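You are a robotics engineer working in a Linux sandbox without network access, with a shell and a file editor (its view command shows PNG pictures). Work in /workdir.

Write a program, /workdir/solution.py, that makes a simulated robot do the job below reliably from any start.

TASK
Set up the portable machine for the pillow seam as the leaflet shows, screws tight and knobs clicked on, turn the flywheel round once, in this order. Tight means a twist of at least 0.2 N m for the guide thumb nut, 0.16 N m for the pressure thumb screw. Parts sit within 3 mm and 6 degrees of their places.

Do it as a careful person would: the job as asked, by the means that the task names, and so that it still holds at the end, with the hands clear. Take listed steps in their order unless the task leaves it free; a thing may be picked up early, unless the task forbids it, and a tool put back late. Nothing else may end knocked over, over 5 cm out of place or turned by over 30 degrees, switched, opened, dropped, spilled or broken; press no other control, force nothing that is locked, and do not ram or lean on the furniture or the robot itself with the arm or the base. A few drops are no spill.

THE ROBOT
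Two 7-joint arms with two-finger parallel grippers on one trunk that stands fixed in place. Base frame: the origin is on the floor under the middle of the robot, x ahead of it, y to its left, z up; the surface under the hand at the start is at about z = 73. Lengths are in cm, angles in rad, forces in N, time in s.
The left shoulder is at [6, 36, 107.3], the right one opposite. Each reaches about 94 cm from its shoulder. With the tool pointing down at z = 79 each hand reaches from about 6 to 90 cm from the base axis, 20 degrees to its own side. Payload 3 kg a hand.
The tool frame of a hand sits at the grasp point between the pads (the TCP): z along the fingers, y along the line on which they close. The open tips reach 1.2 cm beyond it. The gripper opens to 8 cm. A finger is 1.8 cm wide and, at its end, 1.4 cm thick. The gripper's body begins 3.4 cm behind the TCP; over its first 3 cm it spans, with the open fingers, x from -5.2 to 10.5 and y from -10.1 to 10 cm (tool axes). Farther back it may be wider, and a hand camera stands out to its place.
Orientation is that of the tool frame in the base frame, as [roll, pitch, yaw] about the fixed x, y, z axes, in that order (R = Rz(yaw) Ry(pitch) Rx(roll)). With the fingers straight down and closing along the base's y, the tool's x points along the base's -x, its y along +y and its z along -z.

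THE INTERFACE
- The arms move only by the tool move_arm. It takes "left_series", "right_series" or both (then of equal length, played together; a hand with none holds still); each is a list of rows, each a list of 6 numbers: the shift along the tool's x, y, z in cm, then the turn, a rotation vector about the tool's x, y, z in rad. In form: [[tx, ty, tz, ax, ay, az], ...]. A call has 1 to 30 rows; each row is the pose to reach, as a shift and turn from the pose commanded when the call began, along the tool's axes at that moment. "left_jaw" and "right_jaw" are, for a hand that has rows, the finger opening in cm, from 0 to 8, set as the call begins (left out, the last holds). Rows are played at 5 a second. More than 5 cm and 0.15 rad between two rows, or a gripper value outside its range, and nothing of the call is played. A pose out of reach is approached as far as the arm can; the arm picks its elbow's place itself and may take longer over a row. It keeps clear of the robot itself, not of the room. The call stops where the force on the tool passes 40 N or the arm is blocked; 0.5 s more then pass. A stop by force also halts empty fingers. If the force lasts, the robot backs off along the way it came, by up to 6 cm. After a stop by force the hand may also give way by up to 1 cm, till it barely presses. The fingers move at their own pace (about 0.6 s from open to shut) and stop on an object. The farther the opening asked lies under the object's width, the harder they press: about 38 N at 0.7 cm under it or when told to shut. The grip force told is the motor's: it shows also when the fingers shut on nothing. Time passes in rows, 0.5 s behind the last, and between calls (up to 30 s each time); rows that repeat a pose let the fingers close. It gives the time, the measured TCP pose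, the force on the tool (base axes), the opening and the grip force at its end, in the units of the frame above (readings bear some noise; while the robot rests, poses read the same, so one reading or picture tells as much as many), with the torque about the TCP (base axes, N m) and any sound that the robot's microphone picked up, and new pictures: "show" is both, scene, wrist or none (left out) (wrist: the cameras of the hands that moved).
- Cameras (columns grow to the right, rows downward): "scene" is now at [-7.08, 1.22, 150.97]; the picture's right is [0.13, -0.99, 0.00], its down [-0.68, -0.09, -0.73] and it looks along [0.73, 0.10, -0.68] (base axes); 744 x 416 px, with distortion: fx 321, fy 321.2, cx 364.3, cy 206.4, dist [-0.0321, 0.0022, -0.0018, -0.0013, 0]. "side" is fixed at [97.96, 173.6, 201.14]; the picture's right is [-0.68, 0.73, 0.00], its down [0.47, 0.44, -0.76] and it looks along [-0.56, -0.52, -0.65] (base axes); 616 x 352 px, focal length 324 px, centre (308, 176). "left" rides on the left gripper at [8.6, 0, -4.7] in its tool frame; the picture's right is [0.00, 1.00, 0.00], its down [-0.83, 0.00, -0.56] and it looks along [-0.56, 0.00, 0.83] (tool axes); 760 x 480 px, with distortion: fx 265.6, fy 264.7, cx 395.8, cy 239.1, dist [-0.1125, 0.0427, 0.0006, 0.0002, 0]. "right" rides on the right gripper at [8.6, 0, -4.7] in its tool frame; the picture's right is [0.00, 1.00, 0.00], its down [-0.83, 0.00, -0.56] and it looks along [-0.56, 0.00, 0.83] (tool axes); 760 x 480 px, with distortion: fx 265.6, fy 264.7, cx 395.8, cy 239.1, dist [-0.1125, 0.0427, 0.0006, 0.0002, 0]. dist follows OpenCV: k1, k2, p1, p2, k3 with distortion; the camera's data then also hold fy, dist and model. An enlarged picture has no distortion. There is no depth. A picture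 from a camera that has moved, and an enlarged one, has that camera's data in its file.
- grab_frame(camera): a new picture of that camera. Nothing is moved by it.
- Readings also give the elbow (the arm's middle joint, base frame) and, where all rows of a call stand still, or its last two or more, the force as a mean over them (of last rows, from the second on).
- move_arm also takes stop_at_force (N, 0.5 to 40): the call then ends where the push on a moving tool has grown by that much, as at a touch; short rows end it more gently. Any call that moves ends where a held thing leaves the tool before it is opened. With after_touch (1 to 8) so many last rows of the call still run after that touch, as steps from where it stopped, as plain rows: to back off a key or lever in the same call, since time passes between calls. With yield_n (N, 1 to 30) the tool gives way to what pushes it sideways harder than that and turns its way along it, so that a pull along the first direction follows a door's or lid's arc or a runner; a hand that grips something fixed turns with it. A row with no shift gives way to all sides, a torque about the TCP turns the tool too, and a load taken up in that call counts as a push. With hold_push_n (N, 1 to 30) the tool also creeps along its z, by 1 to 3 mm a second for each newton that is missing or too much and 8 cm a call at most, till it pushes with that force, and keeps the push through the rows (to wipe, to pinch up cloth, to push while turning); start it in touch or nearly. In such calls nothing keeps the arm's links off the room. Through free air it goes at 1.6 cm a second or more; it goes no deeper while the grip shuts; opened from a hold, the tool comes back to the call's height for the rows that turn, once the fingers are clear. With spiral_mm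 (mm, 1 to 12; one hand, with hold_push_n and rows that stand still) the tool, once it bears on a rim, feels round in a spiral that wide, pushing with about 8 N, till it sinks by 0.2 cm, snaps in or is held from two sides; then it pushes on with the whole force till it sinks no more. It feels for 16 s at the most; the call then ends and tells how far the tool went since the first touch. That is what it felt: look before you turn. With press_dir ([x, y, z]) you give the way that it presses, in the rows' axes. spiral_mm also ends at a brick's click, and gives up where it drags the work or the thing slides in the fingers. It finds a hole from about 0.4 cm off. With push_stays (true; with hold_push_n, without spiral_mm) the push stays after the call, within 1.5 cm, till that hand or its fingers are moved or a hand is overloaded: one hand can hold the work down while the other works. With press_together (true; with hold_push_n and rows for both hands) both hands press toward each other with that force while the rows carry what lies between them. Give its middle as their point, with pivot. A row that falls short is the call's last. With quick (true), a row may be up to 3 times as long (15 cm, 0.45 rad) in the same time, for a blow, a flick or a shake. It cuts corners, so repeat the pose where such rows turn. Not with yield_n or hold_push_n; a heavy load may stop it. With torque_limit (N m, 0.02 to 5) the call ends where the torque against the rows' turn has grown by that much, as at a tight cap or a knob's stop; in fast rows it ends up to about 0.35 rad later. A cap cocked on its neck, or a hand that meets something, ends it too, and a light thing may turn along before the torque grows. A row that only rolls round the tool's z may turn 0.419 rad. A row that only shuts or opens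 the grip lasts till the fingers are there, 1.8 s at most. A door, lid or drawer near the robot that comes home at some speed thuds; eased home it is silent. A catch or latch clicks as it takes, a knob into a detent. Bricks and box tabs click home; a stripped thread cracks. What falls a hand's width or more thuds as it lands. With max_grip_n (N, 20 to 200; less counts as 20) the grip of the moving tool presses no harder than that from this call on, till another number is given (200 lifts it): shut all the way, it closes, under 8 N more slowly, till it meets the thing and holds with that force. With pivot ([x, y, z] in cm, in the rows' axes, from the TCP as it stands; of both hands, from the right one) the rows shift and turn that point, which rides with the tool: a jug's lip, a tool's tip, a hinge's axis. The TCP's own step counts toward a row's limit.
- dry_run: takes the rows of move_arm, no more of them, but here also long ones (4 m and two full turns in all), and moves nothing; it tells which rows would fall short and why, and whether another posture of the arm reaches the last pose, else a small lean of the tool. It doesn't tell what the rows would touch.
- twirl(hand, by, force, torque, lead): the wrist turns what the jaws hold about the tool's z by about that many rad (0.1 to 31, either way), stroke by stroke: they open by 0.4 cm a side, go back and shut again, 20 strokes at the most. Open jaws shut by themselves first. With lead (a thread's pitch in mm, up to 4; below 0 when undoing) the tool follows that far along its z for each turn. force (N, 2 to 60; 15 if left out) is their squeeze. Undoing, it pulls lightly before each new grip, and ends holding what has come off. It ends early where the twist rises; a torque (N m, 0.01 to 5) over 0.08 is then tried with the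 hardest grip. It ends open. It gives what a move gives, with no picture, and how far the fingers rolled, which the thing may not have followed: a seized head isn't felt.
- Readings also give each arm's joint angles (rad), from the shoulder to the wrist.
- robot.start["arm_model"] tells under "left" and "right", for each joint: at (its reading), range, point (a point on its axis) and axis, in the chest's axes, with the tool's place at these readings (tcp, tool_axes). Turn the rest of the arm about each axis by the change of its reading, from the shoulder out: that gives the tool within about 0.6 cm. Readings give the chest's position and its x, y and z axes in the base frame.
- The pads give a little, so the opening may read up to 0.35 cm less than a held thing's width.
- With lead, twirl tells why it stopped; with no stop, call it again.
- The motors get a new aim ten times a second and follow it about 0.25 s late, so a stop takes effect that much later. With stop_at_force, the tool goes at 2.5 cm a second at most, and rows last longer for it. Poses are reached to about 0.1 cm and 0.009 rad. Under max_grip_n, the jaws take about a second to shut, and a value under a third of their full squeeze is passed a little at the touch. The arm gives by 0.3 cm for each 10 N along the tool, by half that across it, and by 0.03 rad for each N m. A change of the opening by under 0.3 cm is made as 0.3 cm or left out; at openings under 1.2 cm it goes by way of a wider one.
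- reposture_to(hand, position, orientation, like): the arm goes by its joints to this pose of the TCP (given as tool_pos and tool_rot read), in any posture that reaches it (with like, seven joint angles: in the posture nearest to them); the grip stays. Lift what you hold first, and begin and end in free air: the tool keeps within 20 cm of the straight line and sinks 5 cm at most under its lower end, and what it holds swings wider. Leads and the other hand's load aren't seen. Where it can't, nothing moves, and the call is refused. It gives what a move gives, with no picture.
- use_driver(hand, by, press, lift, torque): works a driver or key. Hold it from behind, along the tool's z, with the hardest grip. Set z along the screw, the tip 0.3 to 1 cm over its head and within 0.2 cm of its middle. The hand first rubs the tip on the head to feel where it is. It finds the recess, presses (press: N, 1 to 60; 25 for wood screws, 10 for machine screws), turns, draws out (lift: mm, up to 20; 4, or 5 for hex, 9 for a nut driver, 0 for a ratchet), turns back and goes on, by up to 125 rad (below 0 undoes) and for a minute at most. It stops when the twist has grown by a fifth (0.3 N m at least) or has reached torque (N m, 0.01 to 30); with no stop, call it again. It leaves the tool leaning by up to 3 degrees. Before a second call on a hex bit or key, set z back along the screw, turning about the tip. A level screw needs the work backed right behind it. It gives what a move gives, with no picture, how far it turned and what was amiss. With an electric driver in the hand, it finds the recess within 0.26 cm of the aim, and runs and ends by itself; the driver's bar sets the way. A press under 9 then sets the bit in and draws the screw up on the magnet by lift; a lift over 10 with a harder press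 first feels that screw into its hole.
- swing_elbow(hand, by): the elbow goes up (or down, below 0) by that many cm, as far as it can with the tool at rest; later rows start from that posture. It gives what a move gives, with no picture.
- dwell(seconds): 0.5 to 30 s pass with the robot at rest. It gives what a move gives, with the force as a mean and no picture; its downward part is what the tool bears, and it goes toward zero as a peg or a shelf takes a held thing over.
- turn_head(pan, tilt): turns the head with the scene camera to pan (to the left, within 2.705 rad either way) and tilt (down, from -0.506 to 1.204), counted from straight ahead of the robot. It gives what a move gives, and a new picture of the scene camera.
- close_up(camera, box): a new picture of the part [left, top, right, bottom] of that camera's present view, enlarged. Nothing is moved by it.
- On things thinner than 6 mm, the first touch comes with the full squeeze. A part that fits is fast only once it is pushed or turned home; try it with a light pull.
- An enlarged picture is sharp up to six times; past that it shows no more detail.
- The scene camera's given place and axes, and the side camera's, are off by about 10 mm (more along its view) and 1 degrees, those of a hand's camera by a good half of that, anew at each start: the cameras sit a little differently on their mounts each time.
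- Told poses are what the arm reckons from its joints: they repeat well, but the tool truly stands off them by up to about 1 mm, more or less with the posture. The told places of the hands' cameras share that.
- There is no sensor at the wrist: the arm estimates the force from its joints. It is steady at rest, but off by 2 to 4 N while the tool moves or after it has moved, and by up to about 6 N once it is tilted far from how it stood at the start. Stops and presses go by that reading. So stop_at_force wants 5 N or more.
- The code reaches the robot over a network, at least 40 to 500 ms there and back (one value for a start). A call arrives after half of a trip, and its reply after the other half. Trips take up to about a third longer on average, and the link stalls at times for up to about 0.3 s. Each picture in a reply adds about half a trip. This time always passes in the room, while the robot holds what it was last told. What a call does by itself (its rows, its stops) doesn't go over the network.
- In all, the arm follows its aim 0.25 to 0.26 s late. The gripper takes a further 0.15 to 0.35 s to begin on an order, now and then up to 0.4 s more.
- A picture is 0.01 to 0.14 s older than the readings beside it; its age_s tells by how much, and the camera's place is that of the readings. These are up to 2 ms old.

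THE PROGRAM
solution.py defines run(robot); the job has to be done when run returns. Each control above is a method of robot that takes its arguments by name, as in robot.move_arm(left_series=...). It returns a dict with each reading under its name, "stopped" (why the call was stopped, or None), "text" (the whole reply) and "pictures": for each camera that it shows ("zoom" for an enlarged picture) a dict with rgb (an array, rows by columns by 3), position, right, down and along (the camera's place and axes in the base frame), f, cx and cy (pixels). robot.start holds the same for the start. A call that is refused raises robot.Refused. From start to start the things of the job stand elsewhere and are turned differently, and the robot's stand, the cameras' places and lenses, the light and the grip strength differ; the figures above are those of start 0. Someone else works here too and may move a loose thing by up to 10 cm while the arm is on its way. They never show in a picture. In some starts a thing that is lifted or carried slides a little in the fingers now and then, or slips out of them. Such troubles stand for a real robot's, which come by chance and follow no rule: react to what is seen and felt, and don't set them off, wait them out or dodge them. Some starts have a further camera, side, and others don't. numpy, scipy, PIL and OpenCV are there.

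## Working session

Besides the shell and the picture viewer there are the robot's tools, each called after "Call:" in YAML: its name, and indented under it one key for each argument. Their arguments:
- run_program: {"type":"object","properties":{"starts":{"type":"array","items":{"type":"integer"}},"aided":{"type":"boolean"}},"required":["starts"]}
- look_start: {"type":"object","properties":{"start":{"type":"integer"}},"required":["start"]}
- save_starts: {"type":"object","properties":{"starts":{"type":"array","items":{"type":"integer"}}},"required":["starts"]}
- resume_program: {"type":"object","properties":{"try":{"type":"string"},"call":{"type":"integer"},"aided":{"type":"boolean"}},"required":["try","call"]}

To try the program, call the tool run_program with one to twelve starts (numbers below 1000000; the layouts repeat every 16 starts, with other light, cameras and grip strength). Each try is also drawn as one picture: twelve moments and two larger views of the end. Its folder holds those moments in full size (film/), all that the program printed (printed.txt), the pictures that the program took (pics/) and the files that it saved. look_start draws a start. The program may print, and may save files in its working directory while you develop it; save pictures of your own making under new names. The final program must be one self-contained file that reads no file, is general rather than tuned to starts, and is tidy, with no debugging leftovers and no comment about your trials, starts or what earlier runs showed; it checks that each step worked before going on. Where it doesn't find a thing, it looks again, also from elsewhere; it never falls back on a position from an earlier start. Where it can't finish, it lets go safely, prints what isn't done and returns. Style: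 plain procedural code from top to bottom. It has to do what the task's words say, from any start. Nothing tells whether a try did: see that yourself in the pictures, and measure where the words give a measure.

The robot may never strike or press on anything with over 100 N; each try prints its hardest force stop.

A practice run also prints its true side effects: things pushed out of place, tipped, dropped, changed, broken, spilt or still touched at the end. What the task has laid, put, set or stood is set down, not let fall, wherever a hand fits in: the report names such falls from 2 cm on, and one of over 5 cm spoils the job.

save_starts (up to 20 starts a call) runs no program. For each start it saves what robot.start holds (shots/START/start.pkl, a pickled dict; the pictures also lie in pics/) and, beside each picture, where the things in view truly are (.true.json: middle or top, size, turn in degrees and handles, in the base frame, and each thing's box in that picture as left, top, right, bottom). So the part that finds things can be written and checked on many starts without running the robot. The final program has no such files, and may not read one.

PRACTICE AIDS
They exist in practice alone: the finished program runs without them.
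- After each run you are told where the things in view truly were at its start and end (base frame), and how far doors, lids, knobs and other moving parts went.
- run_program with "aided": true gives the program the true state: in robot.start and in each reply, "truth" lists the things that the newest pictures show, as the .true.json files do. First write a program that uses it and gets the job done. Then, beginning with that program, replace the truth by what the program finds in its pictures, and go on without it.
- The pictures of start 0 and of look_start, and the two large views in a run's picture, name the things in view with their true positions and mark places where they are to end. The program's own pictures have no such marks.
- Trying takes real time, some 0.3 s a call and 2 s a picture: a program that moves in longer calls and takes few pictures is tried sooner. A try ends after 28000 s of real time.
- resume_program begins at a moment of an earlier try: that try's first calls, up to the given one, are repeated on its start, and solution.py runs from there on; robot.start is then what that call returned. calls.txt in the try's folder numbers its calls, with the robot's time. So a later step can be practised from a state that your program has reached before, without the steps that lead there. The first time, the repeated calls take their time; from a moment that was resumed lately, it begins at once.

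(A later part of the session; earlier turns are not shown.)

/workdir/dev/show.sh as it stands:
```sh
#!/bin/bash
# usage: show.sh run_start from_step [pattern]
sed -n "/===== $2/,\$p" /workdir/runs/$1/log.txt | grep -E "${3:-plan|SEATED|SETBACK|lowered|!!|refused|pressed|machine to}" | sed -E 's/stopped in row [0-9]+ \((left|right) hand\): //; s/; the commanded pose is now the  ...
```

Call:
run_program:
  starts: [97,100,105,109,114,115,117,118,122,123,124,126]
  aided: true

```text
start 97: the program ran to its end; ended at 2786 s after 1188 calls; force stops 0; side effects: none; picture: runs/032_start97/film.png
truly, at the start (base frame, cm): portable machine middle [70.9, -2.7, 84.2], turned 179.0 degrees; bobbin case middle [56.8, 23.0, 74.4], turned -90.0 degrees; wound bobbin middle [74.7, 27.8, 74.3], turned 35.0 degrees; throat plate middle [66.3, 23.5, 74.7], turned -90.0 degrees; bobbin cover middle [56.8, 34.7, 74.5], turned -90.0 degrees; half-inch edge guide middle [87.8, 19.9, 73.6], turned -162.0 degrees; bed extension middle [74.2, 34.0, 75.6], turned -90.0 degrees; spool felt middle [71.8, -33.5, 74.7], turned -90.0 degrees; top spool middle [74.4, -39.8, 75.9], turned 3.0 degrees; spare bobbin middle [75.4, -47.4, 73.6], turned 73.0 degrees; guide thumb nut middle [63.6, 33.2, 74.4], turned 37.0 degrees; pressure thumb screw middle [87.5, -36.3, 73.8], turned -93.0 degrees; tension knob middle [69.4, -23.5, 73.8], turned -76.0 degrees; width knob middle [85.6, -24.8, 73.8], turned -168.0 degrees; spool holder pin middle [68.5, -43.7, 74.7], turned -135.0 degrees; spool cap middle [57.3, -36.0, 74.3], turned -82.0 degrees
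truly, at the end (base frame, cm): portable machine middle [64.9, -2.3, 84.2], turned -110.0 degrees; throat plate middle [66.6, 7.1, 78.4], turned -110.0 degrees; bobbin cover middle [64.9, 7.6, 79.0], turned -111.0 degrees; half-inch edge guide middle [64.0, 3.4, 78.8], turned -107.0 degrees; bed extension middle [70.3, 12.4, 76.3], turned -111.0 degrees; spool felt middle [63.7, -10.7, 94.8], turned 101.0 degrees; top spool middle [63.7, -10.7, 97.2], turned 15.0 degrees; spare bobbin middle [61.6, -16.7, 94.4], turned -106.0 degrees; guide thumb nut middle [61.4, 2.5, 79.9], turned -74.0 degrees; pressure thumb screw middle [70.1, 6.4, 94.4], turned -77.0 degrees; tension knob middle [68.1, 0.9, 94.3], turned -168.0 degrees; width knob middle [66.0, -4.7, 94.3], turned 170.0 degrees; spool holder pin middle [63.8, -10.7, 97.0], turned 148.0 degrees; spool cap middle [63.8, -10.7, 100.3], turned -110.0 degrees; flywheel middle [60.0, -20.9, 89.8], turned to 383.5 degrees (shut 0.0, open 360.0)
truly, parts that move: flywheel turns from 0 (shut) to 360 (open) degrees: 383.5 at the start, 383.5 to 383.5 on the way, 383.5 at the end
guide: the left hand met something on its way
guide: the left hand met something on its way
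tension knob: the tension knob is not where it was
felt: the felt does not go home
cap: the cap does not go home
The machine is set up and its flywheel turned round once.

start 100: the program ran to its end; ended at 2342 s after 1357 calls; force stops 1, the hardest at 41 N; side effects: none; picture: runs/032_start100/film.png
truly, at the start (base frame, cm): portable machine middle [65.3, 13.9, 84.2], turned 44.0 degrees; bobbin case middle [51.8, 38.0, 74.4], turned -90.0 degrees; wound bobbin middle [52.8, 43.2, 74.3], turned 88.0 degrees; throat plate middle [61.3, 38.5, 74.7], turned -90.0 degrees; bobbin cover middle [51.8, 49.7, 74.5], turned -90.0 degrees; half-inch edge guide middle [72.6, 39.0, 74.3], turned -90.0 degrees; bed extension middle [69.2, 49.0, 75.6], turned -90.0 degrees; spool felt middle [66.8, -18.5, 74.7], turned -90.0 degrees; top spool middle [59.6, -24.2, 75.9], turned 138.0 degrees; spare bobbin middle [49.1, -27.1, 74.3], turned -165.0 degrees; guide thumb nut middle [57.2, 46.9, 74.4], turned 113.0 degrees; pressure thumb screw middle [80.9, -8.7, 73.8], turned -27.0 degrees; tension knob middle [53.2, -21.8, 74.5], turned -146.0 degrees; width knob middle [81.4, -26.4, 73.8], turned -113.0 degrees; spool holder pin middle [66.6, -22.9, 74.5], turned 117.0 degrees; spool cap middle [59.1, -16.4, 74.3], turned 105.0 degrees
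truly, at the end (base frame, cm): portable machine middle [66.6, 12.9, 84.2], turned -110.0 degrees; throat plate middle [68.4, 22.2, 78.4], turned -110.0 degrees; bobbin cover middle [66.8, 22.7, 79.0], turned -110.0 degrees; half-inch edge guide middle [65.8, 18.6, 78.8], turned -107.0 degrees; bed extension middle [72.0, 27.6, 76.3], turned -110.0 degrees; spool felt middle [66.8, -18.5, 74.7], turned -90.0 degrees; top spool middle [59.6, -24.2, 75.9], turned 138.0 degrees; spare bobbin middle [49.1, -27.1, 74.3], turned -165.0 degrees; guide thumb nut middle [63.1, 17.6, 79.9], turned 11.0 degrees; pressure thumb screw middle [68.0, 17.7, 94.8], turned -143.0 degrees; tension knob middle [69.8, 16.1, 94.3], turned -122.0 degrees; width knob middle [67.8, 10.4, 94.3], turned -72.0 degrees; spool holder pin middle [66.6, -22.9, 74.5], turned 117.0 degrees; spool cap middle [59.1, -16.4, 74.3], turned 105.0 degrees; flywheel middle [61.9, -5.8, 89.8], turned to 0.0 degrees (shut 0.0, open 360.0); thread parts tray middle [63.0, -22.5, 74.0], turned -90.0 degrees
truly, parts that move: flywheel turns from 0 (shut) to 360 (open) degrees: 0 at the start, 0 to 0 on the way, 0 at the end
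bobbin: the left hand met something on its way
cover: the cover is not where it was
extension: the left hand met something on its way
screw: the screw does not come tight
screw: the left hand met something on its way
screw: the screw is nowhere to be seen
screw: the screw is nowhere to be seen
screw: the screw is nowhere to be seen
screw: the screw is nowhere to be seen
screw: the screw is nowhere to be seen
screw: the screw is nowhere to be seen
screw: the screw is nowhere to be seen
screw: the screw is nowhere to be seen
Not done: screw, spare bobbin, pin, felt, spool, cap, flywheel.

start 105: the program ran to its end; ended at 2436 s after 1095 calls; force stops 0; side effects: none; picture: runs/032_start105/film.png
truly, at the start (base frame, cm): portable machine middle [77.0, 11.1, 84.2], turned 171.0 degrees; bobbin case middle [60.9, 32.8, 74.4], turned -89.0 degrees; wound bobbin middle [62.0, 39.1, 74.3], turned 85.0 degrees; throat plate middle [70.4, 33.6, 74.7], turned -89.0 degrees; bobbin cover middle [60.6, 44.5, 74.5], turned -89.0 degrees; half-inch edge guide middle [81.7, 34.3, 74.3], turned -89.0 degrees; bed extension middle [78.0, 44.3, 75.6], turned -89.0 degrees; spool felt middle [76.8, -23.5, 74.7], turned -90.0 degrees; top spool middle [69.2, -31.5, 75.9], turned -90.0 degrees; spare bobbin middle [61.8, -31.5, 74.3], turned -90.0 degrees; guide thumb nut middle [66.3, 43.5, 74.4], turned -89.0 degrees; pressure thumb screw middle [83.6, -26.4, 74.5], turned -165.0 degrees; tension knob middle [58.7, -13.1, 73.8], turned -95.0 degrees; width knob middle [90.7, -18.8, 73.8], turned -50.0 degrees; spool holder pin middle [74.9, -28.9, 74.5], turned 9.0 degrees; spool cap middle [75.5, -15.1, 73.6], turned -92.0 degrees
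truly, at the end (base frame, cm): portable machine middle [75.7, 9.9, 84.2], turned -90.0 degrees; bobbin case middle [72.5, 19.2, 77.5], turned -72.0 degrees; throat plate middle [74.2, 19.2, 78.4], turned -90.0 degrees; bobbin cover middle [72.5, 19.2, 79.0], turned -90.0 degrees; half-inch edge guide middle [73.0, 14.8, 78.8], turned -90.0 degrees; bed extension middle [75.7, 25.6, 76.3], turned -89.0 degrees; spool felt middle [77.7, 1.5, 94.8], turned -96.0 degrees; top spool middle [77.6, 1.6, 97.2], turned -81.0 degrees; spare bobbin middle [77.7, -4.8, 94.4], turned -135.0 degrees; guide thumb nut middle [70.9, 13.2, 79.9], turned -70.0 degrees; pressure thumb screw middle [77.7, 19.8, 94.4], turned -179.0 degrees; tension knob middle [77.7, 14.0, 94.3], turned -3.0 degrees; width knob middle [77.6, 8.0, 94.3], turned -112.0 degrees; spool holder pin middle [77.7, 1.6, 97.0], turned 172.0 degrees; spool cap middle [77.8, 1.6, 100.3], turned 162.0 degrees; flywheel middle [77.6, -9.3, 89.8], turned to 370.3 degrees (shut 0.0, open 360.0)
truly, parts that move: flywheel turns from 0 (shut) to 360 (open) degrees: 370.3 at the start, 370.3 to 370.3 on the way, 370.3 at the end
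bobbin: the machine is not where it was
bobbin: the bobbin is not where it was
cap: the cap does not go home
The machine is set up and its flywheel turned round once.

start 109: the program ran to its end; ended at 2531 s after 1231 calls; force stops 1, the hardest at 40 N; side effects: none; picture: runs/032_start109/film.png
truly, at the start (base frame, cm): portable machine middle [53.3, -4.9, 84.2], turned 128.0 degrees; bobbin case middle [41.9, 21.2, 74.4], turned -105.0 degrees; wound bobbin middle [46.8, 16.1, 73.6], turned -7.0 degrees; throat plate middle [51.3, 23.5, 74.7], turned -90.0 degrees; bobbin cover middle [48.6, 30.3, 74.5], turned -100.0 degrees; half-inch edge guide middle [65.3, 24.9, 74.3], turned -46.0 degrees; bed extension middle [59.2, 34.0, 75.6], turned -90.0 degrees; spool felt middle [56.8, -33.5, 74.7], turned -90.0 degrees; top spool middle [50.3, -44.2, 75.9], turned 86.0 degrees; spare bobbin middle [36.1, -40.0, 73.6], turned -92.0 degrees; guide thumb nut middle [42.1, 29.5, 74.4], turned 128.0 degrees; pressure thumb screw middle [71.5, -30.7, 73.8], turned -146.0 degrees; tension knob middle [41.8, -33.5, 74.5], turned -90.0 degrees; width knob middle [64.8, -31.6, 74.5], turned -10.0 degrees; spool holder pin middle [41.8, -41.8, 74.5], turned 104.0 degrees; spool cap middle [51.8, -34.8, 74.3], turned -13.0 degrees
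truly, at the end (base frame, cm): portable machine middle [66.6, -1.5, 84.2], turned -78.0 degrees; bobbin case middle [61.5, 7.0, 77.5], turned 147.0 degrees; throat plate middle [63.2, 7.3, 78.4], turned -78.0 degrees; bobbin cover middle [61.6, 7.0, 79.0], turned -78.0 degrees; half-inch edge guide middle [62.9, 2.8, 78.8], turned -78.0 degrees; bed extension middle [63.4, 13.8, 76.3], turned 102.0 degrees; spool felt middle [80.0, -1.1, 73.2], turned -43.0 degrees; top spool middle [50.3, -44.5, 75.9], turned 87.0 degrees; spare bobbin middle [71.4, -15.6, 94.4], turned 55.0 degrees; guide thumb nut middle [61.1, 0.7, 79.9], turned 74.0 degrees; pressure thumb screw middle [66.5, 8.6, 94.4], turned -134.0 degrees; tension knob middle [67.6, 2.9, 94.3], turned -64.0 degrees; width knob middle [68.8, -3.0, 94.3], turned -47.0 degrees; spool holder pin middle [87.7, 6.8, 73.8], turned 34.0 degrees; spool cap middle [51.6, -35.1, 74.3], turned -12.0 degrees; flywheel middle [72.3, -20.0, 89.8], turned to 0.0 degrees (shut 0.0, open 360.0)
truly, parts that move: flywheel turns from 0 (shut) to 360 (open) degrees: 0 at the start, 0 to 0 on the way, 0 at the end
width knob: the width knob does not go home
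width knob: the right hand met something on its way
felt: the felt is not in the fingers
felt: no hand can bring the felt to its place
felt: the right hand met something on its way
felt: no hand can bring the felt to its place
felt: the right hand met something on its way
felt: no hand can bring the felt to its place
felt: the right hand met something on its way
felt: no hand can bring the felt to its place
felt: the right hand met something on its way
felt: no hand can bring the felt to its place
Not done: felt, spool, cap, flywheel.

start 114: the program ran to its end; ended at 2350 s after 1544 calls; force stops 0; side effects: none; picture: runs/032_start114/film.png
truly, at the start (base frame, cm): portable machine middle [67.0, -1.2, 84.2], turned 96.0 degrees; bobbin case middle [46.8, 28.0, 74.4], turned -90.0 degrees; wound bobbin middle [44.4, 32.2, 74.3], turned -10.0 degrees; throat plate middle [56.3, 28.5, 74.7], turned -90.0 degrees; bobbin cover middle [46.8, 39.7, 74.5], turned -90.0 degrees; half-inch edge guide middle [67.6, 29.0, 74.3], turned -90.0 degrees; bed extension middle [64.2, 39.0, 75.6], turned -90.0 degrees; spool felt middle [61.8, -28.5, 74.7], turned -90.0 degrees; top spool middle [51.7, -36.2, 75.9], turned -171.0 degrees; spare bobbin middle [45.9, -39.5, 74.3], turned 141.0 degrees; guide thumb nut middle [59.8, 34.1, 74.4], turned 82.0 degrees; pressure thumb screw middle [71.1, -30.2, 74.5], turned 145.0 degrees; tension knob middle [50.4, -31.6, 74.5], turned 86.0 degrees; width knob middle [75.7, -36.6, 73.8], turned 102.0 degrees; spool holder pin middle [56.3, -37.6, 74.5], turned 176.0 degrees; spool cap middle [42.7, -18.0, 73.6], turned -31.0 degrees
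truly, at the end (base frame, cm): portable machine middle [70.6, 4.1, 84.2], turned -90.0 degrees; throat plate middle [69.1, 13.4, 78.4], turned -90.0 degrees; bobbin cover middle [67.3, 13.4, 79.0], turned -90.0 degrees; half-inch edge guide middle [67.9, 9.1, 78.8], turned -90.0 degrees; bed extension middle [70.7, 19.8, 76.3], turned -91.0 degrees; spool felt middle [88.8, -10.8, 73.2], turned 57.0 degrees; top spool middle [51.7, -35.8, 75.9], turned -171.0 degrees; spare bobbin middle [72.4, -10.6, 94.4], turned -172.0 degrees; guide thumb nut middle [65.7, 7.4, 79.9], turned -29.0 degrees; pressure thumb screw middle [72.5, 14.0, 94.4], turned -149.0 degrees; tension knob middle [72.5, 8.2, 94.3], turned 175.0 degrees; width knob middle [72.5, 2.2, 94.3], turned 132.0 degrees; spool cap middle [42.7, -18.0, 73.6], turned -31.0 degrees; flywheel middle [72.4, -15.1, 89.8], turned to 0.0 degrees (shut 0.0, open 360.0); thread parts tray middle [58.1, -32.0, 74.0], turned -91.0 degrees
truly, parts that move: flywheel turns from 0 (shut) to 360 (open) degrees: 0 at the start, 0 to 0 on the way, 0 at the end
guide: the guide is not where it was
extension: the left hand met something on its way
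spare bobbin: the fingers missed the spare bobbin
spare bobbin: the fingers missed the spare bobbin
pin: the right hand met something on its way
felt: the felt is not in the fingers
felt: the right hand met something on its way
felt: the felt is nowhere to be seen
felt: the felt is nowhere to be seen
felt: the felt is nowhere to be seen
felt: the felt is nowhere to be seen
felt: the felt is nowhere to be seen
felt: the felt is nowhere to be seen
felt: the felt is nowhere to be seen
felt: the felt is nowhere to be seen
Not done: felt, spool, cap, flywheel.

start 115: the program ran to its end; ended at 598 s after 321 calls; force stops 0; side effects: none; picture: runs/032_start115/film.png
truly, at the start (base frame, cm): portable machine middle [64.1, 16.4, 84.2], turned 116.0 degrees; bobbin case middle [46.3, 40.8, 74.4], turned 94.0 degrees; wound bobbin middle [44.4, 50.0, 74.3], turned 50.0 degrees; throat plate middle [56.3, 43.5, 74.7], turned -90.0 degrees; bobbin cover middle [46.8, 54.7, 74.5], turned -90.0 degrees; half-inch edge guide middle [67.6, 44.0, 74.3], turned -90.0 degrees; bed extension middle [63.7, 52.7, 75.6], turned 93.0 degrees; spool felt middle [61.8, -13.5, 74.7], turned -90.0 degrees; top spool middle [57.4, -20.8, 75.9], turned -124.0 degrees; spare bobbin middle [62.2, -17.9, 74.3], turned 179.0 degrees; guide thumb nut middle [52.5, 53.5, 74.4], turned -90.0 degrees; pressure thumb screw middle [76.8, -14.7, 73.8], turned -150.0 degrees; tension knob middle [48.6, -15.8, 74.5], turned -132.0 degrees; width knob middle [67.2, -18.8, 74.5], turned 78.0 degrees; spool holder pin middle [61.8, -21.5, 77.1], turned -90.0 degrees; spool cap middle [54.5, -14.9, 74.3], turned -102.0 degrees
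truly, at the end (base frame, cm): portable machine middle [70.0, 14.9, 84.2], turned -89.0 degrees; bobbin case middle [66.5, 24.6, 77.9], turned 38.0 degrees; wound bobbin middle [44.4, 50.0, 74.3], turned 50.0 degrees; throat plate middle [56.3, 43.5, 74.7], turned -90.0 degrees; bobbin cover middle [46.8, 54.7, 74.5], turned -90.0 degrees; half-inch edge guide middle [67.6, 44.0, 74.3], turned -90.0 degrees; bed extension middle [63.7, 52.7, 75.6], turned 93.0 degrees; spool felt middle [61.8, -13.5, 74.7], turned -90.0 degrees; top spool middle [57.4, -20.8, 75.9], turned -124.0 degrees; spare bobbin middle [62.2, -17.9, 74.3], turned 179.0 degrees; guide thumb nut middle [52.5, 53.5, 74.4], turned -90.0 degrees; pressure thumb screw middle [76.8, -14.7, 73.8], turned -150.0 degrees; tension knob middle [48.6, -15.8, 74.5], turned -132.0 degrees; width knob middle [67.2, -18.8, 74.5], turned 78.0 degrees; spool holder pin middle [61.8, -21.5, 77.1], turned -90.0 degrees; spool cap middle [54.5, -14.9, 74.3], turned -102.0 degrees
case: the case does not sit in its place
case: the case is not where it was
case: the case is not where it was
case: the case is not where it was
case: the case is not where it was
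case: the left hand met something on its way
case: the case is not where it was
case: the case is not where it was
case: the case is not where it was
case: the case is not where it was
Not done: case, bobbin, plate, cover, guide, nut, extension, width knob, tension knob, screw, spare bobbin, pin, felt, spool, cap, flywheel.

start 117: the program ran to its end; ended at 2123 s after 1000 calls; force stops 0; side effects: none; picture: runs/032_start117/film.png
truly, at the start (base frame, cm): portable machine middle [73.2, 8.2, 84.2], turned -88.0 degrees; bobbin case middle [55.4, 35.7, 74.4], turned -136.0 degrees; wound bobbin middle [65.1, 38.6, 74.3], turned 174.0 degrees; throat plate middle [66.3, 33.5, 74.7], turned -90.0 degrees; bobbin cover middle [54.8, 44.8, 74.5], turned -173.0 degrees; half-inch edge guide middle [78.2, 34.4, 74.3], turned -150.0 degrees; bed extension middle [74.2, 44.0, 75.6], turned -90.0 degrees; spool felt middle [71.8, -23.5, 74.7], turned -90.0 degrees; top spool middle [61.1, -32.9, 75.9], turned 126.0 degrees; spare bobbin middle [55.0, -34.2, 74.3], turned -105.0 degrees; guide thumb nut middle [62.5, 43.5, 74.4], turned -90.0 degrees; pressure thumb screw middle [85.0, -19.9, 73.8], turned 141.0 degrees; tension knob middle [70.4, -14.5, 73.8], turned 140.0 degrees; width knob middle [85.1, -33.2, 73.8], turned -107.0 degrees; spool holder pin middle [75.6, -30.4, 74.5], turned -65.0 degrees; spool cap middle [57.6, -11.9, 73.6], turned 128.0 degrees
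truly, at the end (base frame, cm): portable machine middle [72.6, 8.3, 84.2], turned -99.0 degrees; throat plate middle [72.6, 17.8, 78.4], turned -99.0 degrees; bobbin cover middle [71.0, 18.0, 79.0], turned -99.0 degrees; half-inch edge guide middle [70.7, 13.7, 78.8], turned -99.0 degrees; bed extension middle [75.2, 23.8, 76.3], turned -100.0 degrees; spool felt middle [73.1, -0.1, 94.8], turned 67.0 degrees; top spool middle [73.1, -0.1, 97.2], turned 150.0 degrees; spare bobbin middle [72.1, -6.5, 94.4], turned -10.0 degrees; guide thumb nut middle [68.3, 12.4, 79.9], turned -70.0 degrees; pressure thumb screw middle [76.1, 17.8, 94.4], turned 102.0 degrees; tension knob middle [75.2, 12.1, 94.3], turned 93.0 degrees; width knob middle [74.2, 6.2, 94.3], turned -71.0 degrees; spool holder pin middle [73.2, -0.1, 97.0], turned 168.0 degrees; spool cap middle [73.2, -0.1, 100.2], turned 120.0 degrees; flywheel middle [71.4, -10.9, 89.8], turned to 378.8 degrees (shut 0.0, open 360.0)
truly, parts that move: flywheel turns from 0 (shut) to 360 (open) degrees: 378.8 at the start, 378.8 to 378.8 on the way, 378.8 at the end
bobbin: the bobbin is not where it was
guide: the guide is not where it was
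cap: the cap is not where it was
The machine is set up and its flywheel turned round once.

start 118: the program ran to its end; ended at 2383 s after 1619 calls; force stops 5, the hardest at 52 N; side effects: none; picture: runs/032_start118/film.png
truly, at the start (base frame, cm): portable machine middle [69.2, 0.6, 84.2], turned 53.0 degrees; bobbin case middle [56.8, 28.0, 74.4], turned -90.0 degrees; wound bobbin middle [56.8, 34.0, 74.3], turned -90.0 degrees; throat plate middle [66.3, 28.5, 74.7], turned -90.0 degrees; bobbin cover middle [56.8, 39.7, 74.5], turned -90.0 degrees; half-inch edge guide middle [77.9, 28.2, 74.3], turned 132.0 degrees; bed extension middle [74.2, 39.0, 75.6], turned -90.0 degrees; spool felt middle [71.8, -28.5, 74.7], turned -90.0 degrees; top spool middle [65.4, -34.9, 75.9], turned 163.0 degrees; spare bobbin middle [52.4, -42.2, 73.6], turned 116.0 degrees; guide thumb nut middle [62.5, 36.9, 74.4], turned 22.0 degrees; pressure thumb screw middle [76.8, -33.5, 74.5], turned -18.0 degrees; tension knob middle [56.8, -28.5, 74.5], turned -90.0 degrees; width knob middle [86.2, -26.5, 73.8], turned -16.0 degrees; spool holder pin middle [57.7, -39.9, 74.6], turned -109.0 degrees; spool cap middle [66.3, -28.3, 74.3], turned -21.0 degrees
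truly, at the end (base frame, cm): portable machine middle [72.1, 3.2, 84.2], turned -80.0 degrees; throat plate middle [69.0, 12.2, 78.4], turned -80.0 degrees; bobbin cover middle [67.3, 11.8, 79.0], turned -80.0 degrees; half-inch edge guide middle [68.6, 7.6, 78.8], turned -80.0 degrees; bed extension middle [69.4, 18.7, 76.3], turned -80.0 degrees; spool felt middle [71.8, -28.5, 74.7], turned -90.0 degrees; top spool middle [65.4, -34.9, 75.9], turned 163.0 degrees; spare bobbin middle [52.4, -42.2, 73.6], turned 116.0 degrees; guide thumb nut middle [66.7, 5.7, 79.9], turned 63.0 degrees; pressure thumb screw middle [58.2, -0.1, 73.8], turned 96.0 degrees; tension knob middle [73.3, 7.6, 94.3], turned -35.0 degrees; width knob middle [74.3, 1.7, 94.3], turned -21.0 degrees; spool holder pin middle [57.7, -39.9, 74.6], turned -108.0 degrees; spool cap middle [66.3, -28.3, 74.3], turned -21.0 degrees; flywheel middle [77.2, -15.4, 89.8], turned to 0.0 degrees (shut 0.0, open 360.0)
truly, parts that move: flywheel turns from 0 (shut) to 360 (open) degrees: 0 at the start, 0 to 0 on the way, 0 at the end
guide: the guide is not where it was
screw: the machine is not where it was
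screw: the machine is not where it was
screw: the machine is not where it was
screw: the machine is not where it was
screw: the machine is not where it was
screw: the machine is not where it was
screw: the machine is not where it was
screw: the machine is not where it was
screw: the machine is not where it was
screw: the machine is not where it was
Not done: screw, spare bobbin, pin, felt, spool, cap, flywheel.

start 122: the program ran to its end; ended at 1693 s after 948 calls; force stops 4, the hardest at 96 N; side effects: none; picture: runs/032_start122/film.png
truly, at the start (base frame, cm): portable machine middle [59.0, 1.4, 84.2], turned -8.0 degrees; bobbin case middle [46.8, 28.0, 74.4], turned -90.0 degrees; wound bobbin middle [50.1, 34.5, 74.3], turned -108.0 degrees; throat plate middle [56.3, 28.5, 74.7], turned -90.0 degrees; bobbin cover middle [46.8, 39.7, 74.5], turned -90.0 degrees; half-inch edge guide middle [81.6, 20.0, 73.6], turned -67.0 degrees; bed extension middle [64.2, 39.0, 75.6], turned -90.0 degrees; spool felt middle [63.3, -29.2, 74.7], turned -91.0 degrees; top spool middle [53.1, -38.6, 75.9], turned 126.0 degrees; spare bobbin middle [48.2, -37.0, 74.3], turned -91.0 degrees; guide thumb nut middle [52.5, 38.5, 74.4], turned -90.0 degrees; pressure thumb screw middle [76.6, -37.9, 73.8], turned 163.0 degrees; tension knob middle [47.9, -21.6, 73.8], turned -9.0 degrees; width knob middle [74.3, -20.3, 73.8], turned -58.0 degrees; spool holder pin middle [62.3, -38.6, 74.5], turned -82.0 degrees; spool cap middle [48.6, -16.0, 73.6], turned 37.0 degrees
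truly, at the end (base frame, cm): portable machine middle [51.5, 7.0, 84.2], turned -85.0 degrees; throat plate middle [49.0, 16.2, 78.4], turned -85.0 degrees; bobbin cover middle [47.4, 16.1, 79.0], turned -85.0 degrees; half-inch edge guide middle [48.4, 11.8, 78.8], turned -85.0 degrees; bed extension middle [64.0, 40.7, 75.6], turned -93.0 degrees; spool felt middle [63.3, -29.2, 74.7], turned -91.0 degrees; top spool middle [53.1, -38.6, 75.9], turned 126.0 degrees; spare bobbin middle [48.2, -37.0, 74.3], turned -91.0 degrees; guide thumb nut middle [46.3, 9.9, 80.0], turned -168.0 degrees; pressure thumb screw middle [76.6, -37.9, 73.8], turned 163.0 degrees; tension knob middle [47.9, -21.6, 73.8], turned -9.0 degrees; width knob middle [74.3, -20.3, 73.8], turned -58.0 degrees; spool holder pin middle [62.3, -38.6, 74.5], turned -82.0 degrees; spool cap middle [48.6, -16.0, 73.6], turned 37.0 degrees; flywheel middle [55.1, -11.9, 89.8], turned to 0.1 degrees (shut 0.0, open 360.0); thread parts tray middle [59.4, -33.2, 74.0], turned -91.0 degrees
truly, parts that move: flywheel turns from 0 (shut) to 360 (open) degrees: 0.1 at the start, 0.1 to 0.1 on the way, 0.1 at the end
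bobbin: the bobbin is not where it was
cover: the cover is not where it was
guide: the guide is not where it was
nut: the nut does not come tight
nut: the left hand met something on its way
nut: the left hand met something on its way
nut: no hand can bring the nut to its place
nut: the nut is not where it was
nut: the right hand met something on its way
nut: the right hand met something on its way
nut: the left hand met something on its way
nut: the nut is nowhere to be seen
nut: the nut is nowhere to be seen
Not done: nut, extension, width knob, tension knob, screw, spare bobbin, pin, felt, spool, cap, flywheel.

start 123: the program ran to its end; ended at 2283 s after 1014 calls; force stops 0; side effects: pm cap is still touched; picture: runs/032_start123/film.png
truly, at the start (base frame, cm): portable machine middle [67.6, 7.0, 84.2], turned -86.0 degrees; bobbin case middle [52.7, 34.6, 74.4], turned 8.0 degrees; wound bobbin middle [46.5, 27.7, 73.6], turned -107.0 degrees; throat plate middle [61.3, 33.5, 74.7], turned -90.0 degrees; bobbin cover middle [51.8, 44.7, 74.5], turned -90.0 degrees; half-inch edge guide middle [72.6, 34.0, 74.3], turned -90.0 degrees; bed extension middle [70.2, 42.8, 75.6], turned -87.0 degrees; spool felt middle [66.8, -23.5, 74.7], turned -90.0 degrees; top spool middle [56.0, -30.2, 75.9], turned 179.0 degrees; spare bobbin middle [64.8, -32.9, 74.3], turned 6.0 degrees; guide thumb nut middle [52.6, 39.5, 74.4], turned 92.0 degrees; pressure thumb screw middle [71.1, -29.5, 74.5], turned -125.0 degrees; tension knob middle [55.1, -12.5, 73.8], turned 167.0 degrees; width knob middle [82.6, -24.3, 73.8], turned 21.0 degrees; spool holder pin middle [72.7, -34.5, 74.5], turned -174.0 degrees; spool cap middle [51.7, -23.6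, 74.3], turned -54.0 degrees
truly, at the end (base frame, cm): portable machine middle [70.8, 9.5, 84.2], turned -91.0 degrees; bobbin case middle [67.7, 18.9, 77.5], turned -23.0 degrees; throat plate middle [69.4, 18.9, 78.4], turned -91.0 degrees; bobbin cover middle [67.8, 18.9, 79.0], turned -91.0 degrees; half-inch edge guide middle [68.2, 14.5, 78.8], turned -91.0 degrees; bed extension middle [71.1, 25.2, 76.3], turned -91.0 degrees; spool felt middle [57.0, 2.5, 74.5], turned 66.0 degrees; top spool middle [59.1, 0.5, 74.8], turned -132.0 degrees; spare bobbin middle [72.4, -5.2, 94.4], turned 34.0 degrees; guide thumb nut middle [66.0, 12.9, 79.9], turned 91.0 degrees; pressure thumb screw middle [72.9, 19.4, 94.4], turned -72.0 degrees; tension knob middle [72.8, 13.6, 94.3], turned -104.0 degrees; width knob middle [72.7, 7.6, 94.3], turned 46.0 degrees; spool holder pin middle [57.9, 1.6, 74.7], turned 50.0 degrees; spool cap middle [55.1, 3.0, 76.1], turned 58.0 degrees; flywheel middle [72.3, -9.7, 89.8], turned to 0.0 degrees (shut 0.0, open 360.0)
truly, parts that move: flywheel turns from 0 (shut) to 360 (open) degrees: 0 at the start, 0 to 0 on the way, 0 at the end
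cover: the cover is not where it was
guide: the left hand met something on its way
screw: the left hand met something on its way
cap: the cap does not go home
cap: the right hand met something on its way
cap: the right hand met something on its way
cap: the right hand met something on its way
cap: the right hand met something on its way
cap: the right hand met something on its way
cap: the right hand met something on its way
cap: the right hand met something on its way
cap: the right hand met something on its way
cap: the right hand met something on its way
The hands are not clear: the right hand met something on its way
Not done: cap, flywheel.

start 124: the program ran to its end; ended at 2042 s after 1061 calls; force stops 2, the hardest at 40 N; side effects: none; picture: runs/032_start124/film.png
truly, at the start (base frame, cm): portable machine middle [64.7, 17.9, 84.2], turned 147.0 degrees; bobbin case middle [51.3, 43.1, 74.4], turned -89.0 degrees; wound bobbin middle [62.4, 49.2, 74.3], turned 32.0 degrees; throat plate middle [60.8, 43.8, 74.7], turned -89.0 degrees; bobbin cover middle [51.0, 54.8, 74.5], turned -89.0 degrees; half-inch edge guide middle [72.0, 44.5, 74.3], turned -89.0 degrees; bed extension middle [68.4, 54.5, 75.6], turned -89.0 degrees; spool felt middle [66.8, -13.5, 74.7], turned -90.0 degrees; top spool middle [57.6, -19.0, 75.9], turned 28.0 degrees; spare bobbin middle [69.2, -22.4, 74.3], turned -7.0 degrees; guide thumb nut middle [56.7, 53.7, 74.4], turned -89.0 degrees; pressure thumb screw middle [74.2, -21.5, 74.5], turned -90.0 degrees; tension knob middle [52.0, -16.6, 74.5], turned 139.0 degrees; width knob middle [79.8, -5.9, 73.8], turned 112.0 degrees; spool holder pin middle [62.9, -19.0, 74.5], turned 3.0 degrees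; spool cap middle [47.1, -4.2, 73.6], turned -118.0 degrees
truly, at the end (base frame, cm): portable machine middle [66.4, 18.4, 84.2], turned -108.0 degrees; bobbin case middle [66.2, 28.3, 77.5], turned -92.0 degrees; throat plate middle [67.8, 27.8, 78.4], turned -108.0 degrees; bobbin cover middle [66.1, 28.2, 79.0], turned -108.0 degrees; half-inch edge guide middle [65.4, 24.1, 78.8], turned -104.0 degrees; bed extension middle [71.2, 33.3, 76.3], turned -108.0 degrees; spool felt middle [62.3, 9.0, 93.7], turned 145.0 degrees; top spool middle [57.8, -18.8, 75.9], turned 28.0 degrees; spare bobbin middle [63.7, 3.7, 94.4], turned 163.0 degrees; guide thumb nut middle [62.8, 23.0, 79.9], turned -74.0 degrees; pressure thumb screw middle [71.3, 27.2, 94.4], turned -84.0 degrees; tension knob middle [69.5, 21.7, 94.3], turned 119.0 degrees; width knob middle [67.6, 16.0, 94.3], turned 31.0 degrees; spool holder pin middle [63.2, 5.8, 94.3], turned 144.0 degrees; spool cap middle [47.1, -4.2, 73.6], turned -118.0 degrees; flywheel middle [62.3, -0.5, 89.8], turned to 0.0 degrees (shut 0.0, open 360.0)
truly, parts that move: flywheel turns from 0 (shut) to 360 (open) degrees: 0 at the start, 0 to 0 on the way, 0 at the end
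screw: the screw is not where it was
felt: the felt is not in the fingers
felt: the right hand met something on its way
felt: the right hand met something on its way
felt: the right hand met something on its way
felt: the right hand met something on its way
felt: the right hand met something on its way
felt: the right hand met something on its way
felt: the right hand met something on its way
felt: the right hand met something on its way
felt: the right hand met something on its way
Not done: felt, spool, cap, flywheel.

start 126: the program ran to its end; ended at 2122 s after 1037 calls; force stops 0; side effects: none; picture: runs/032_start126/film.png
truly, at the start (base frame, cm): portable machine middle [59.6, 15.6, 84.2], turned -7.0 degrees; bobbin case middle [46.9, 41.2, 74.4], turned -83.0 degrees; wound bobbin middle [55.9, 48.1, 74.3], turned -178.0 degrees; throat plate middle [56.2, 42.8, 74.7], turned -83.0 degrees; bobbin cover middle [45.1, 46.4, 74.5], turned 85.0 degrees; half-inch edge guide middle [78.0, 36.4, 73.6], turned -149.0 degrees; bed extension middle [62.9, 54.1, 75.6], turned -83.0 degrees; spool felt middle [61.8, -13.5, 74.7], turned -90.0 degrees; top spool middle [45.1, -20.0, 75.9], turned 157.0 degrees; spare bobbin middle [49.6, -19.7, 74.3], turned -62.0 degrees; guide thumb nut middle [51.3, 52.3, 74.4], turned -83.0 degrees; pressure thumb screw middle [69.2, -21.5, 74.5], turned -90.0 degrees; tension knob middle [58.3, -5.2, 73.8], turned 90.0 degrees; width knob middle [75.4, -9.8, 73.8], turned 161.0 degrees; spool holder pin middle [64.2, -18.0, 74.5], turned -2.0 degrees; spool cap middle [43.5, -2.0, 73.6], turned -164.0 degrees
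truly, at the end (base frame, cm): portable machine middle [68.0, 17.5, 84.2], turned -99.0 degrees; bobbin case middle [66.3, 27.3, 77.5], turned -64.0 degrees; wound bobbin middle [66.3, 27.4, 77.6], turned 97.0 degrees; throat plate middle [67.9, 27.0, 78.4], turned -98.0 degrees; bobbin cover middle [66.2, 27.2, 79.0], turned -99.0 degrees; half-inch edge guide middle [66.1, 23.0, 78.8], turned -95.0 degrees; bed extension middle [70.4, 33.0, 76.3], turned -100.0 degrees; spool felt middle [68.7, 8.9, 94.8], turned -4.0 degrees; top spool middle [68.8, 8.8, 97.2], turned -146.0 degrees; spare bobbin middle [67.7, 2.6, 94.4], turned -23.0 degrees; guide thumb nut middle [63.7, 21.5, 79.9], turned -66.0 degrees; pressure thumb screw middle [71.4, 27.0, 94.4], turned 12.0 degrees; tension knob middle [70.5, 21.2, 94.3], turned -174.0 degrees; width knob middle [69.6, 15.3, 94.3], turned -150.0 degrees; spool holder pin middle [68.7, 8.9, 97.0], turned 158.0 degrees; spool cap middle [68.8, 8.8, 100.2], turned -143.0 degrees
plate: the plate is not where it was
screw: the screw is not where it was
spare bobbin: the spare bobbin is not where it was
pin: the pin is not where it was
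felt: the felt is not where it was
felt: the felt is not where it was
spool: the spool is not where it was
flywheel: the right hand met something on its way
flywheel: the right hand met something on its way
flywheel: the right hand met something on its way
flywheel: the right hand met something on its way
flywheel: the right hand met something on its way
flywheel: the right hand met something on its way
flywheel: the right hand met something on its way
flywheel: the right hand met something on its way
flywheel: the right hand met something on its way
flywheel: the right hand met something on its way
Not done: flywheel.
```

```bash
cd /workdir; for s in 109 114 124; do echo "--- $s"; W=125 dev/show.sh 032_start$s pin "plan felt|SEATED|SETBACK|lowered|!!|pressed|in hand" | sed -n '/SEATED pin/,/SETBACK/p' | head -13 | sed -E "s/\[['\"].*//"; done; for s in 97 105 117 123 126; do echo "--- $s"; W=110 dev/show.sh 032_start$s felt "plan felt|SEATED|SETBACK|lowered|!!|pressed" | sed -n '1,/SEATED felt/p' | head -8; done
```

```text
--- 109
[846 1966s] SEATED pin 0.70 [0. 0.03 0.03 0.63 1.89 0.] true [0.07 -1.02 0.25] yaw 108 tilt 16
[847 1970s] plan felt r(57,-33) y30 t-35 m7.2 r(70,-9) y86 t-35 m5.1 True
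[861 1999s] in hand 0.83 0.84 [-0. 0.01 -0.43] ERR [-0.01 0.01 0.05] tilt 1/0
[866 2011s] in hand 0.77 0.77 [-0.01 0.01 -0.18] ERR [-0.08 0.02 0.03] tilt 1/0
[868 2014s] in hand 0.75 0.76 [-0.01 0.01 -0.14] ERR [-0.06 0.11 0.03] tilt 1/0
[870 2017s] in hand 0.79 0.79 [-0. 0. -0.07] ERR [-0.07 0.09 0.02] tilt 1/0
[875 2026s] lowered [0.1 0.13 5.72] [-0.7, 1.8, 0.4] ERR [0.03 0.01 0.08] tilt 1/0
[876 2038s] pressed 8 [0.17 0.97 0.44] [-1.0, 1.0, -0.2] ): it sank and bears again 
[877 2040s] lowered [0.18 1.13 0.3] [-0.3, 0.4, -1.0] ERR [0. -0.08 0.06] tilt 1/41
[879 2044s] in hand 0.36 0.33 [0.01 -0.01 -0.12] ERR [-0.12 0.08 0.04] tilt 1/40
[884 2058s] lowered [0.14 0.11 1.73] [1.4, 4.8, 0.7] ERR [-0.03 -0. 0.09] tilt 1/55
[885 2062s] pressed 8 [0.1 0.69 0.81] [0.7, 3.0, -0.4] ): it sank and bears again 
[886 2064s] lowered [0.07 0.8 0.69] [1.2, 4.2, -0.8] ERR [-0.01 -0.02 0.05] tilt 2/46
--- 114
[900 1823s] SEATED pin 0.80 [0.01 0.08 0.06 4.53 0.48 -0.] true [0. -0.4 0.15] yaw 252 tilt 6
[901 1826s] plan felt r(62,-29) y-30 t-35 m7.5 r(73,-4) y-62 t-35 m5.0 True
[913 1847s] in hand 0.79 0.81 [-0.03 0.06 -0.24] ERR [-0. -0.08 -0.12] tilt 1/1
[918 1856s] in hand 0.81 0.82 [-0.01 0.01 -0.51] ERR [-0. -0.16 -0.11] tilt 1/0
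[920 1858s] in hand 0.79 0.80 [-0. 0.01 -0.3] ERR [0.01 -0.17 -0.14] tilt 1/0
[922 1860s] in hand 0.85 0.84 [-0. 0. -0.21] ERR [0.02 -0.17 -0.18] tilt 1/0
[927 1867s] lowered [0.03 0.05 5.75] [-0.8, -0.2, 1.3] ERR [-0.02 -0.11 -0.19] tilt 1/0
[928 1869s] !! move_arm snap []
[928 1869s] pressed 8 [-0.02 0.07 5.74] [-2.4, -0.2, 2.7] : it sank and bears again, 
[929 1870s] lowered [-0. 0.1 5.74] [-0.9, 0.0, 1.6] ERR [-0.05 -0.06 -0.2] tilt 1/1
[931 1871s] in hand 0.81 0.80 [0. -0. 0.11] ERR [-0. -0.1 -0.13] tilt 1/1
[936 1878s] lowered [0.11 0.02 5.73] [-1.1, 0.3, 0.9] ERR [-0.04 -0.13 -0.21] tilt 1/1
[937 1895s] pressed 8 [0.04 0.21 5.7] [1.7, -1.0, 8.8] 
--- 124
[771 1593s] SEATED pin 0.89 [-0.05 -0.04 0.06 0.4 -0.71 0.] true [-0.06 -0.07 0.05] yaw 287 tilt 1
[772 1596s] plan felt r(67,-14) y-30 t-35 m7.5 r(66,10) y130 t-35 m5.0 True
[786 1619s] in hand 0.77 0.75 [-0.03 0.05 -0.32] ERR [-0.11 0. -0.18] tilt 1/0
[792 1636s] in hand 0.78 0.70 [-0.01 0.02 -0.5] ERR [-0.04 -0.1 -0.26] tilt 1/0
[794 1637s] in hand 0.74 0.71 [-0.01 0.01 -0.29] ERR [-0.11 -0.11 -0.21] tilt 1/0
[796 1640s] in hand 0.74 0.73 [-0.01 0.01 -0.26] ERR [-0.03 -0.15 -0.28] tilt 1/0
[801 1647s] lowered [-0.05 0.03 5.72] [-0.3, 2.1, 0.9] ERR [0.1 0.01 -0.25] tilt 2/0
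[802 1664s] pressed 8 [0.11 0.2 5.65] [-1.6, -0.3, 7.8] 
[803 1666s] lowered [0.15 0.23 5.59] [-1.3, 0.9, 0.3] ERR [0.1 0.01 -0.28] tilt 2/4
[805 1667s] in hand 0.77 0.77 [0.03 -0.04 -0.97] ERR [-0.14 -0.05 -0.28] tilt 3/3
[808 1672s] lowered [0.12 -0. 5.57] [-1.6, 1.0, 1.1] ERR [0.08 -0.01 -0.27] tilt 2/3
[809 1690s] pressed 8 [0.29 0.11 5.55] [-1.9, 1.0, 7.4] 
[810 1691s] lowered [0.3 0.19 5.43] [-0.3, 1.6, 1.5] ERR [0.06 -0.01 -0.31] tilt 3/11
--- 97
[865 2001s] plan felt r(72,-34) y30 t30 m6.2 r(64,-11) y23 t30 m5.7 True
[893 2058s] lowered [0.03 0.04 2.12] [-0.6, 2.2, 1.1] ERR [0.03 -0.14 -0.06] tilt 1/59
[894 2075s] pressed 8 [0.11 -0.05 1.86] [-1.3, 1.8, 6.5] [': [0.08, -0.12, -0.27]']
[895 2077s] lowered [0.06 0.03 1.82] [-1.5, 1.0, 0.5] ERR [-0.04 -0.15 -0.06] tilt 0/76
[901 2091s] lowered [0.14 -0.03 1.98] [-0.2, -0.4, 1.4] ERR [-0.05 -0.11 0.1] tilt 1/77
[902 2104s] !! move_arm snap []
[902 2104s] pressed 8 [0.48 -0.12 1.71] [-0.5, 0.1, 1.1] ): it sank and bears again [': [0.33, -0.11, -0.24]',
[903 2105s] lowered [0.58 -0.12 1.75] [-0.5, 0.2, 1.0] ERR [-0.11 -0.2 -0.03] tilt 1/81
--- 105
[846 1846s] plan felt r(77,-24) y15 t30 m6.7 r(78,1) y30 t30 m5.7 True
[875 1905s] lowered [-0.01 0.09 0.07] [-2.8, 0.5, 4.8] ERR [-0.05 0.11 0.18] tilt 1/0
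[880 1913s] SEATED felt 0.77 [-0.06 -0.01 0.05 -1.88 -0.46 -0.] true [0.1 0.1 -0.09] yaw 14 tilt 1
--- 117
[791 1658s] plan felt r(72,-24) y-45 t-35 m7.4 r(73,-0) y125 t-35 m5.0 True
[820 1711s] lowered [0.04 0.01 5.55] [0.3, 3.1, -0.3] ERR [0.1 -0.08 -0.1] tilt 1/1
[821 1728s] pressed 8 [0.04 0.1 5.13] [2.7, 1.1, 5.8] [': [-0.03, 0.06, -0.42]']
[822 1730s] lowered [-0.01 0.1 4.91] [-0.8, 2.6, -0.9] ERR [0.06 -0.08 -0.24] tilt 1/42
[829 1740s] lowered [0.06 0.03 5.28] [-0.4, 2.0, 1.4] ERR [0.04 -0.05 -0.02] tilt 0/27
[830 1752s] pressed 8 [-0.02 0.21 0.02] [0.1, 4.3, 3.8] ): it sank and bears again [': [-0.11, 0.19, -5.24]']
[831 1754s] lowered [-0.03 0.21 0.02] [-0.4, 3.6, 6.5] ERR [0.05 0.04 -0.08] tilt 1/19
[836 1761s] SEATED felt 0.91 [-0.1 -0.13 -0.28 -0.74 1.24 0.] true [0.02 -0.08 -0.09] yaw 185 tilt 1
--- 123
[836 1884s] plan felt r(67,-23) y-30 t-35 m7.4 r(73,1) y133 t-35 m4.9 True
[865 1949s] lowered [-0.03 0.02 -0.14] [-0.1, 2.8, 0.5] ERR [0. 0.06 -0.15] tilt 1/1
[870 1956s] SEATED felt 0.89 [-0.01 -0.16 -0.23 -0.82 0.55 -0.] true [0.07 -0.05 -0.09] yaw 165 tilt 0
--- 126
[833 1730s] plan felt r(62,-13) y-45 t-35 m7.4 r(69,9) y-69 t-35 m5.0 True
[836 1737s] SETBACK the felt is not where it was
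[853 1752s] plan felt r(62,-20) y-91 t5 m5.6 r(69,9) y36 t30 m5.1 True
[856 1760s] SETBACK the felt is not where it was
[873 1776s] plan felt r(62,-20) y-56 t1 m7.8 r(69,9) y36 t30 m5.7 True
[902 1830s] lowered [-0.11 0.04 -0.] [-6.0, 3.7, 3.0] ERR [-0.09 -0.12 -0.07] tilt 1/9
[907 1837s] SEATED felt 0.88 [-0.12 0.04 0. -2.52 -0.8 0.] true [-0.01 0.12 -0.09] yaw 101 tilt 2
```

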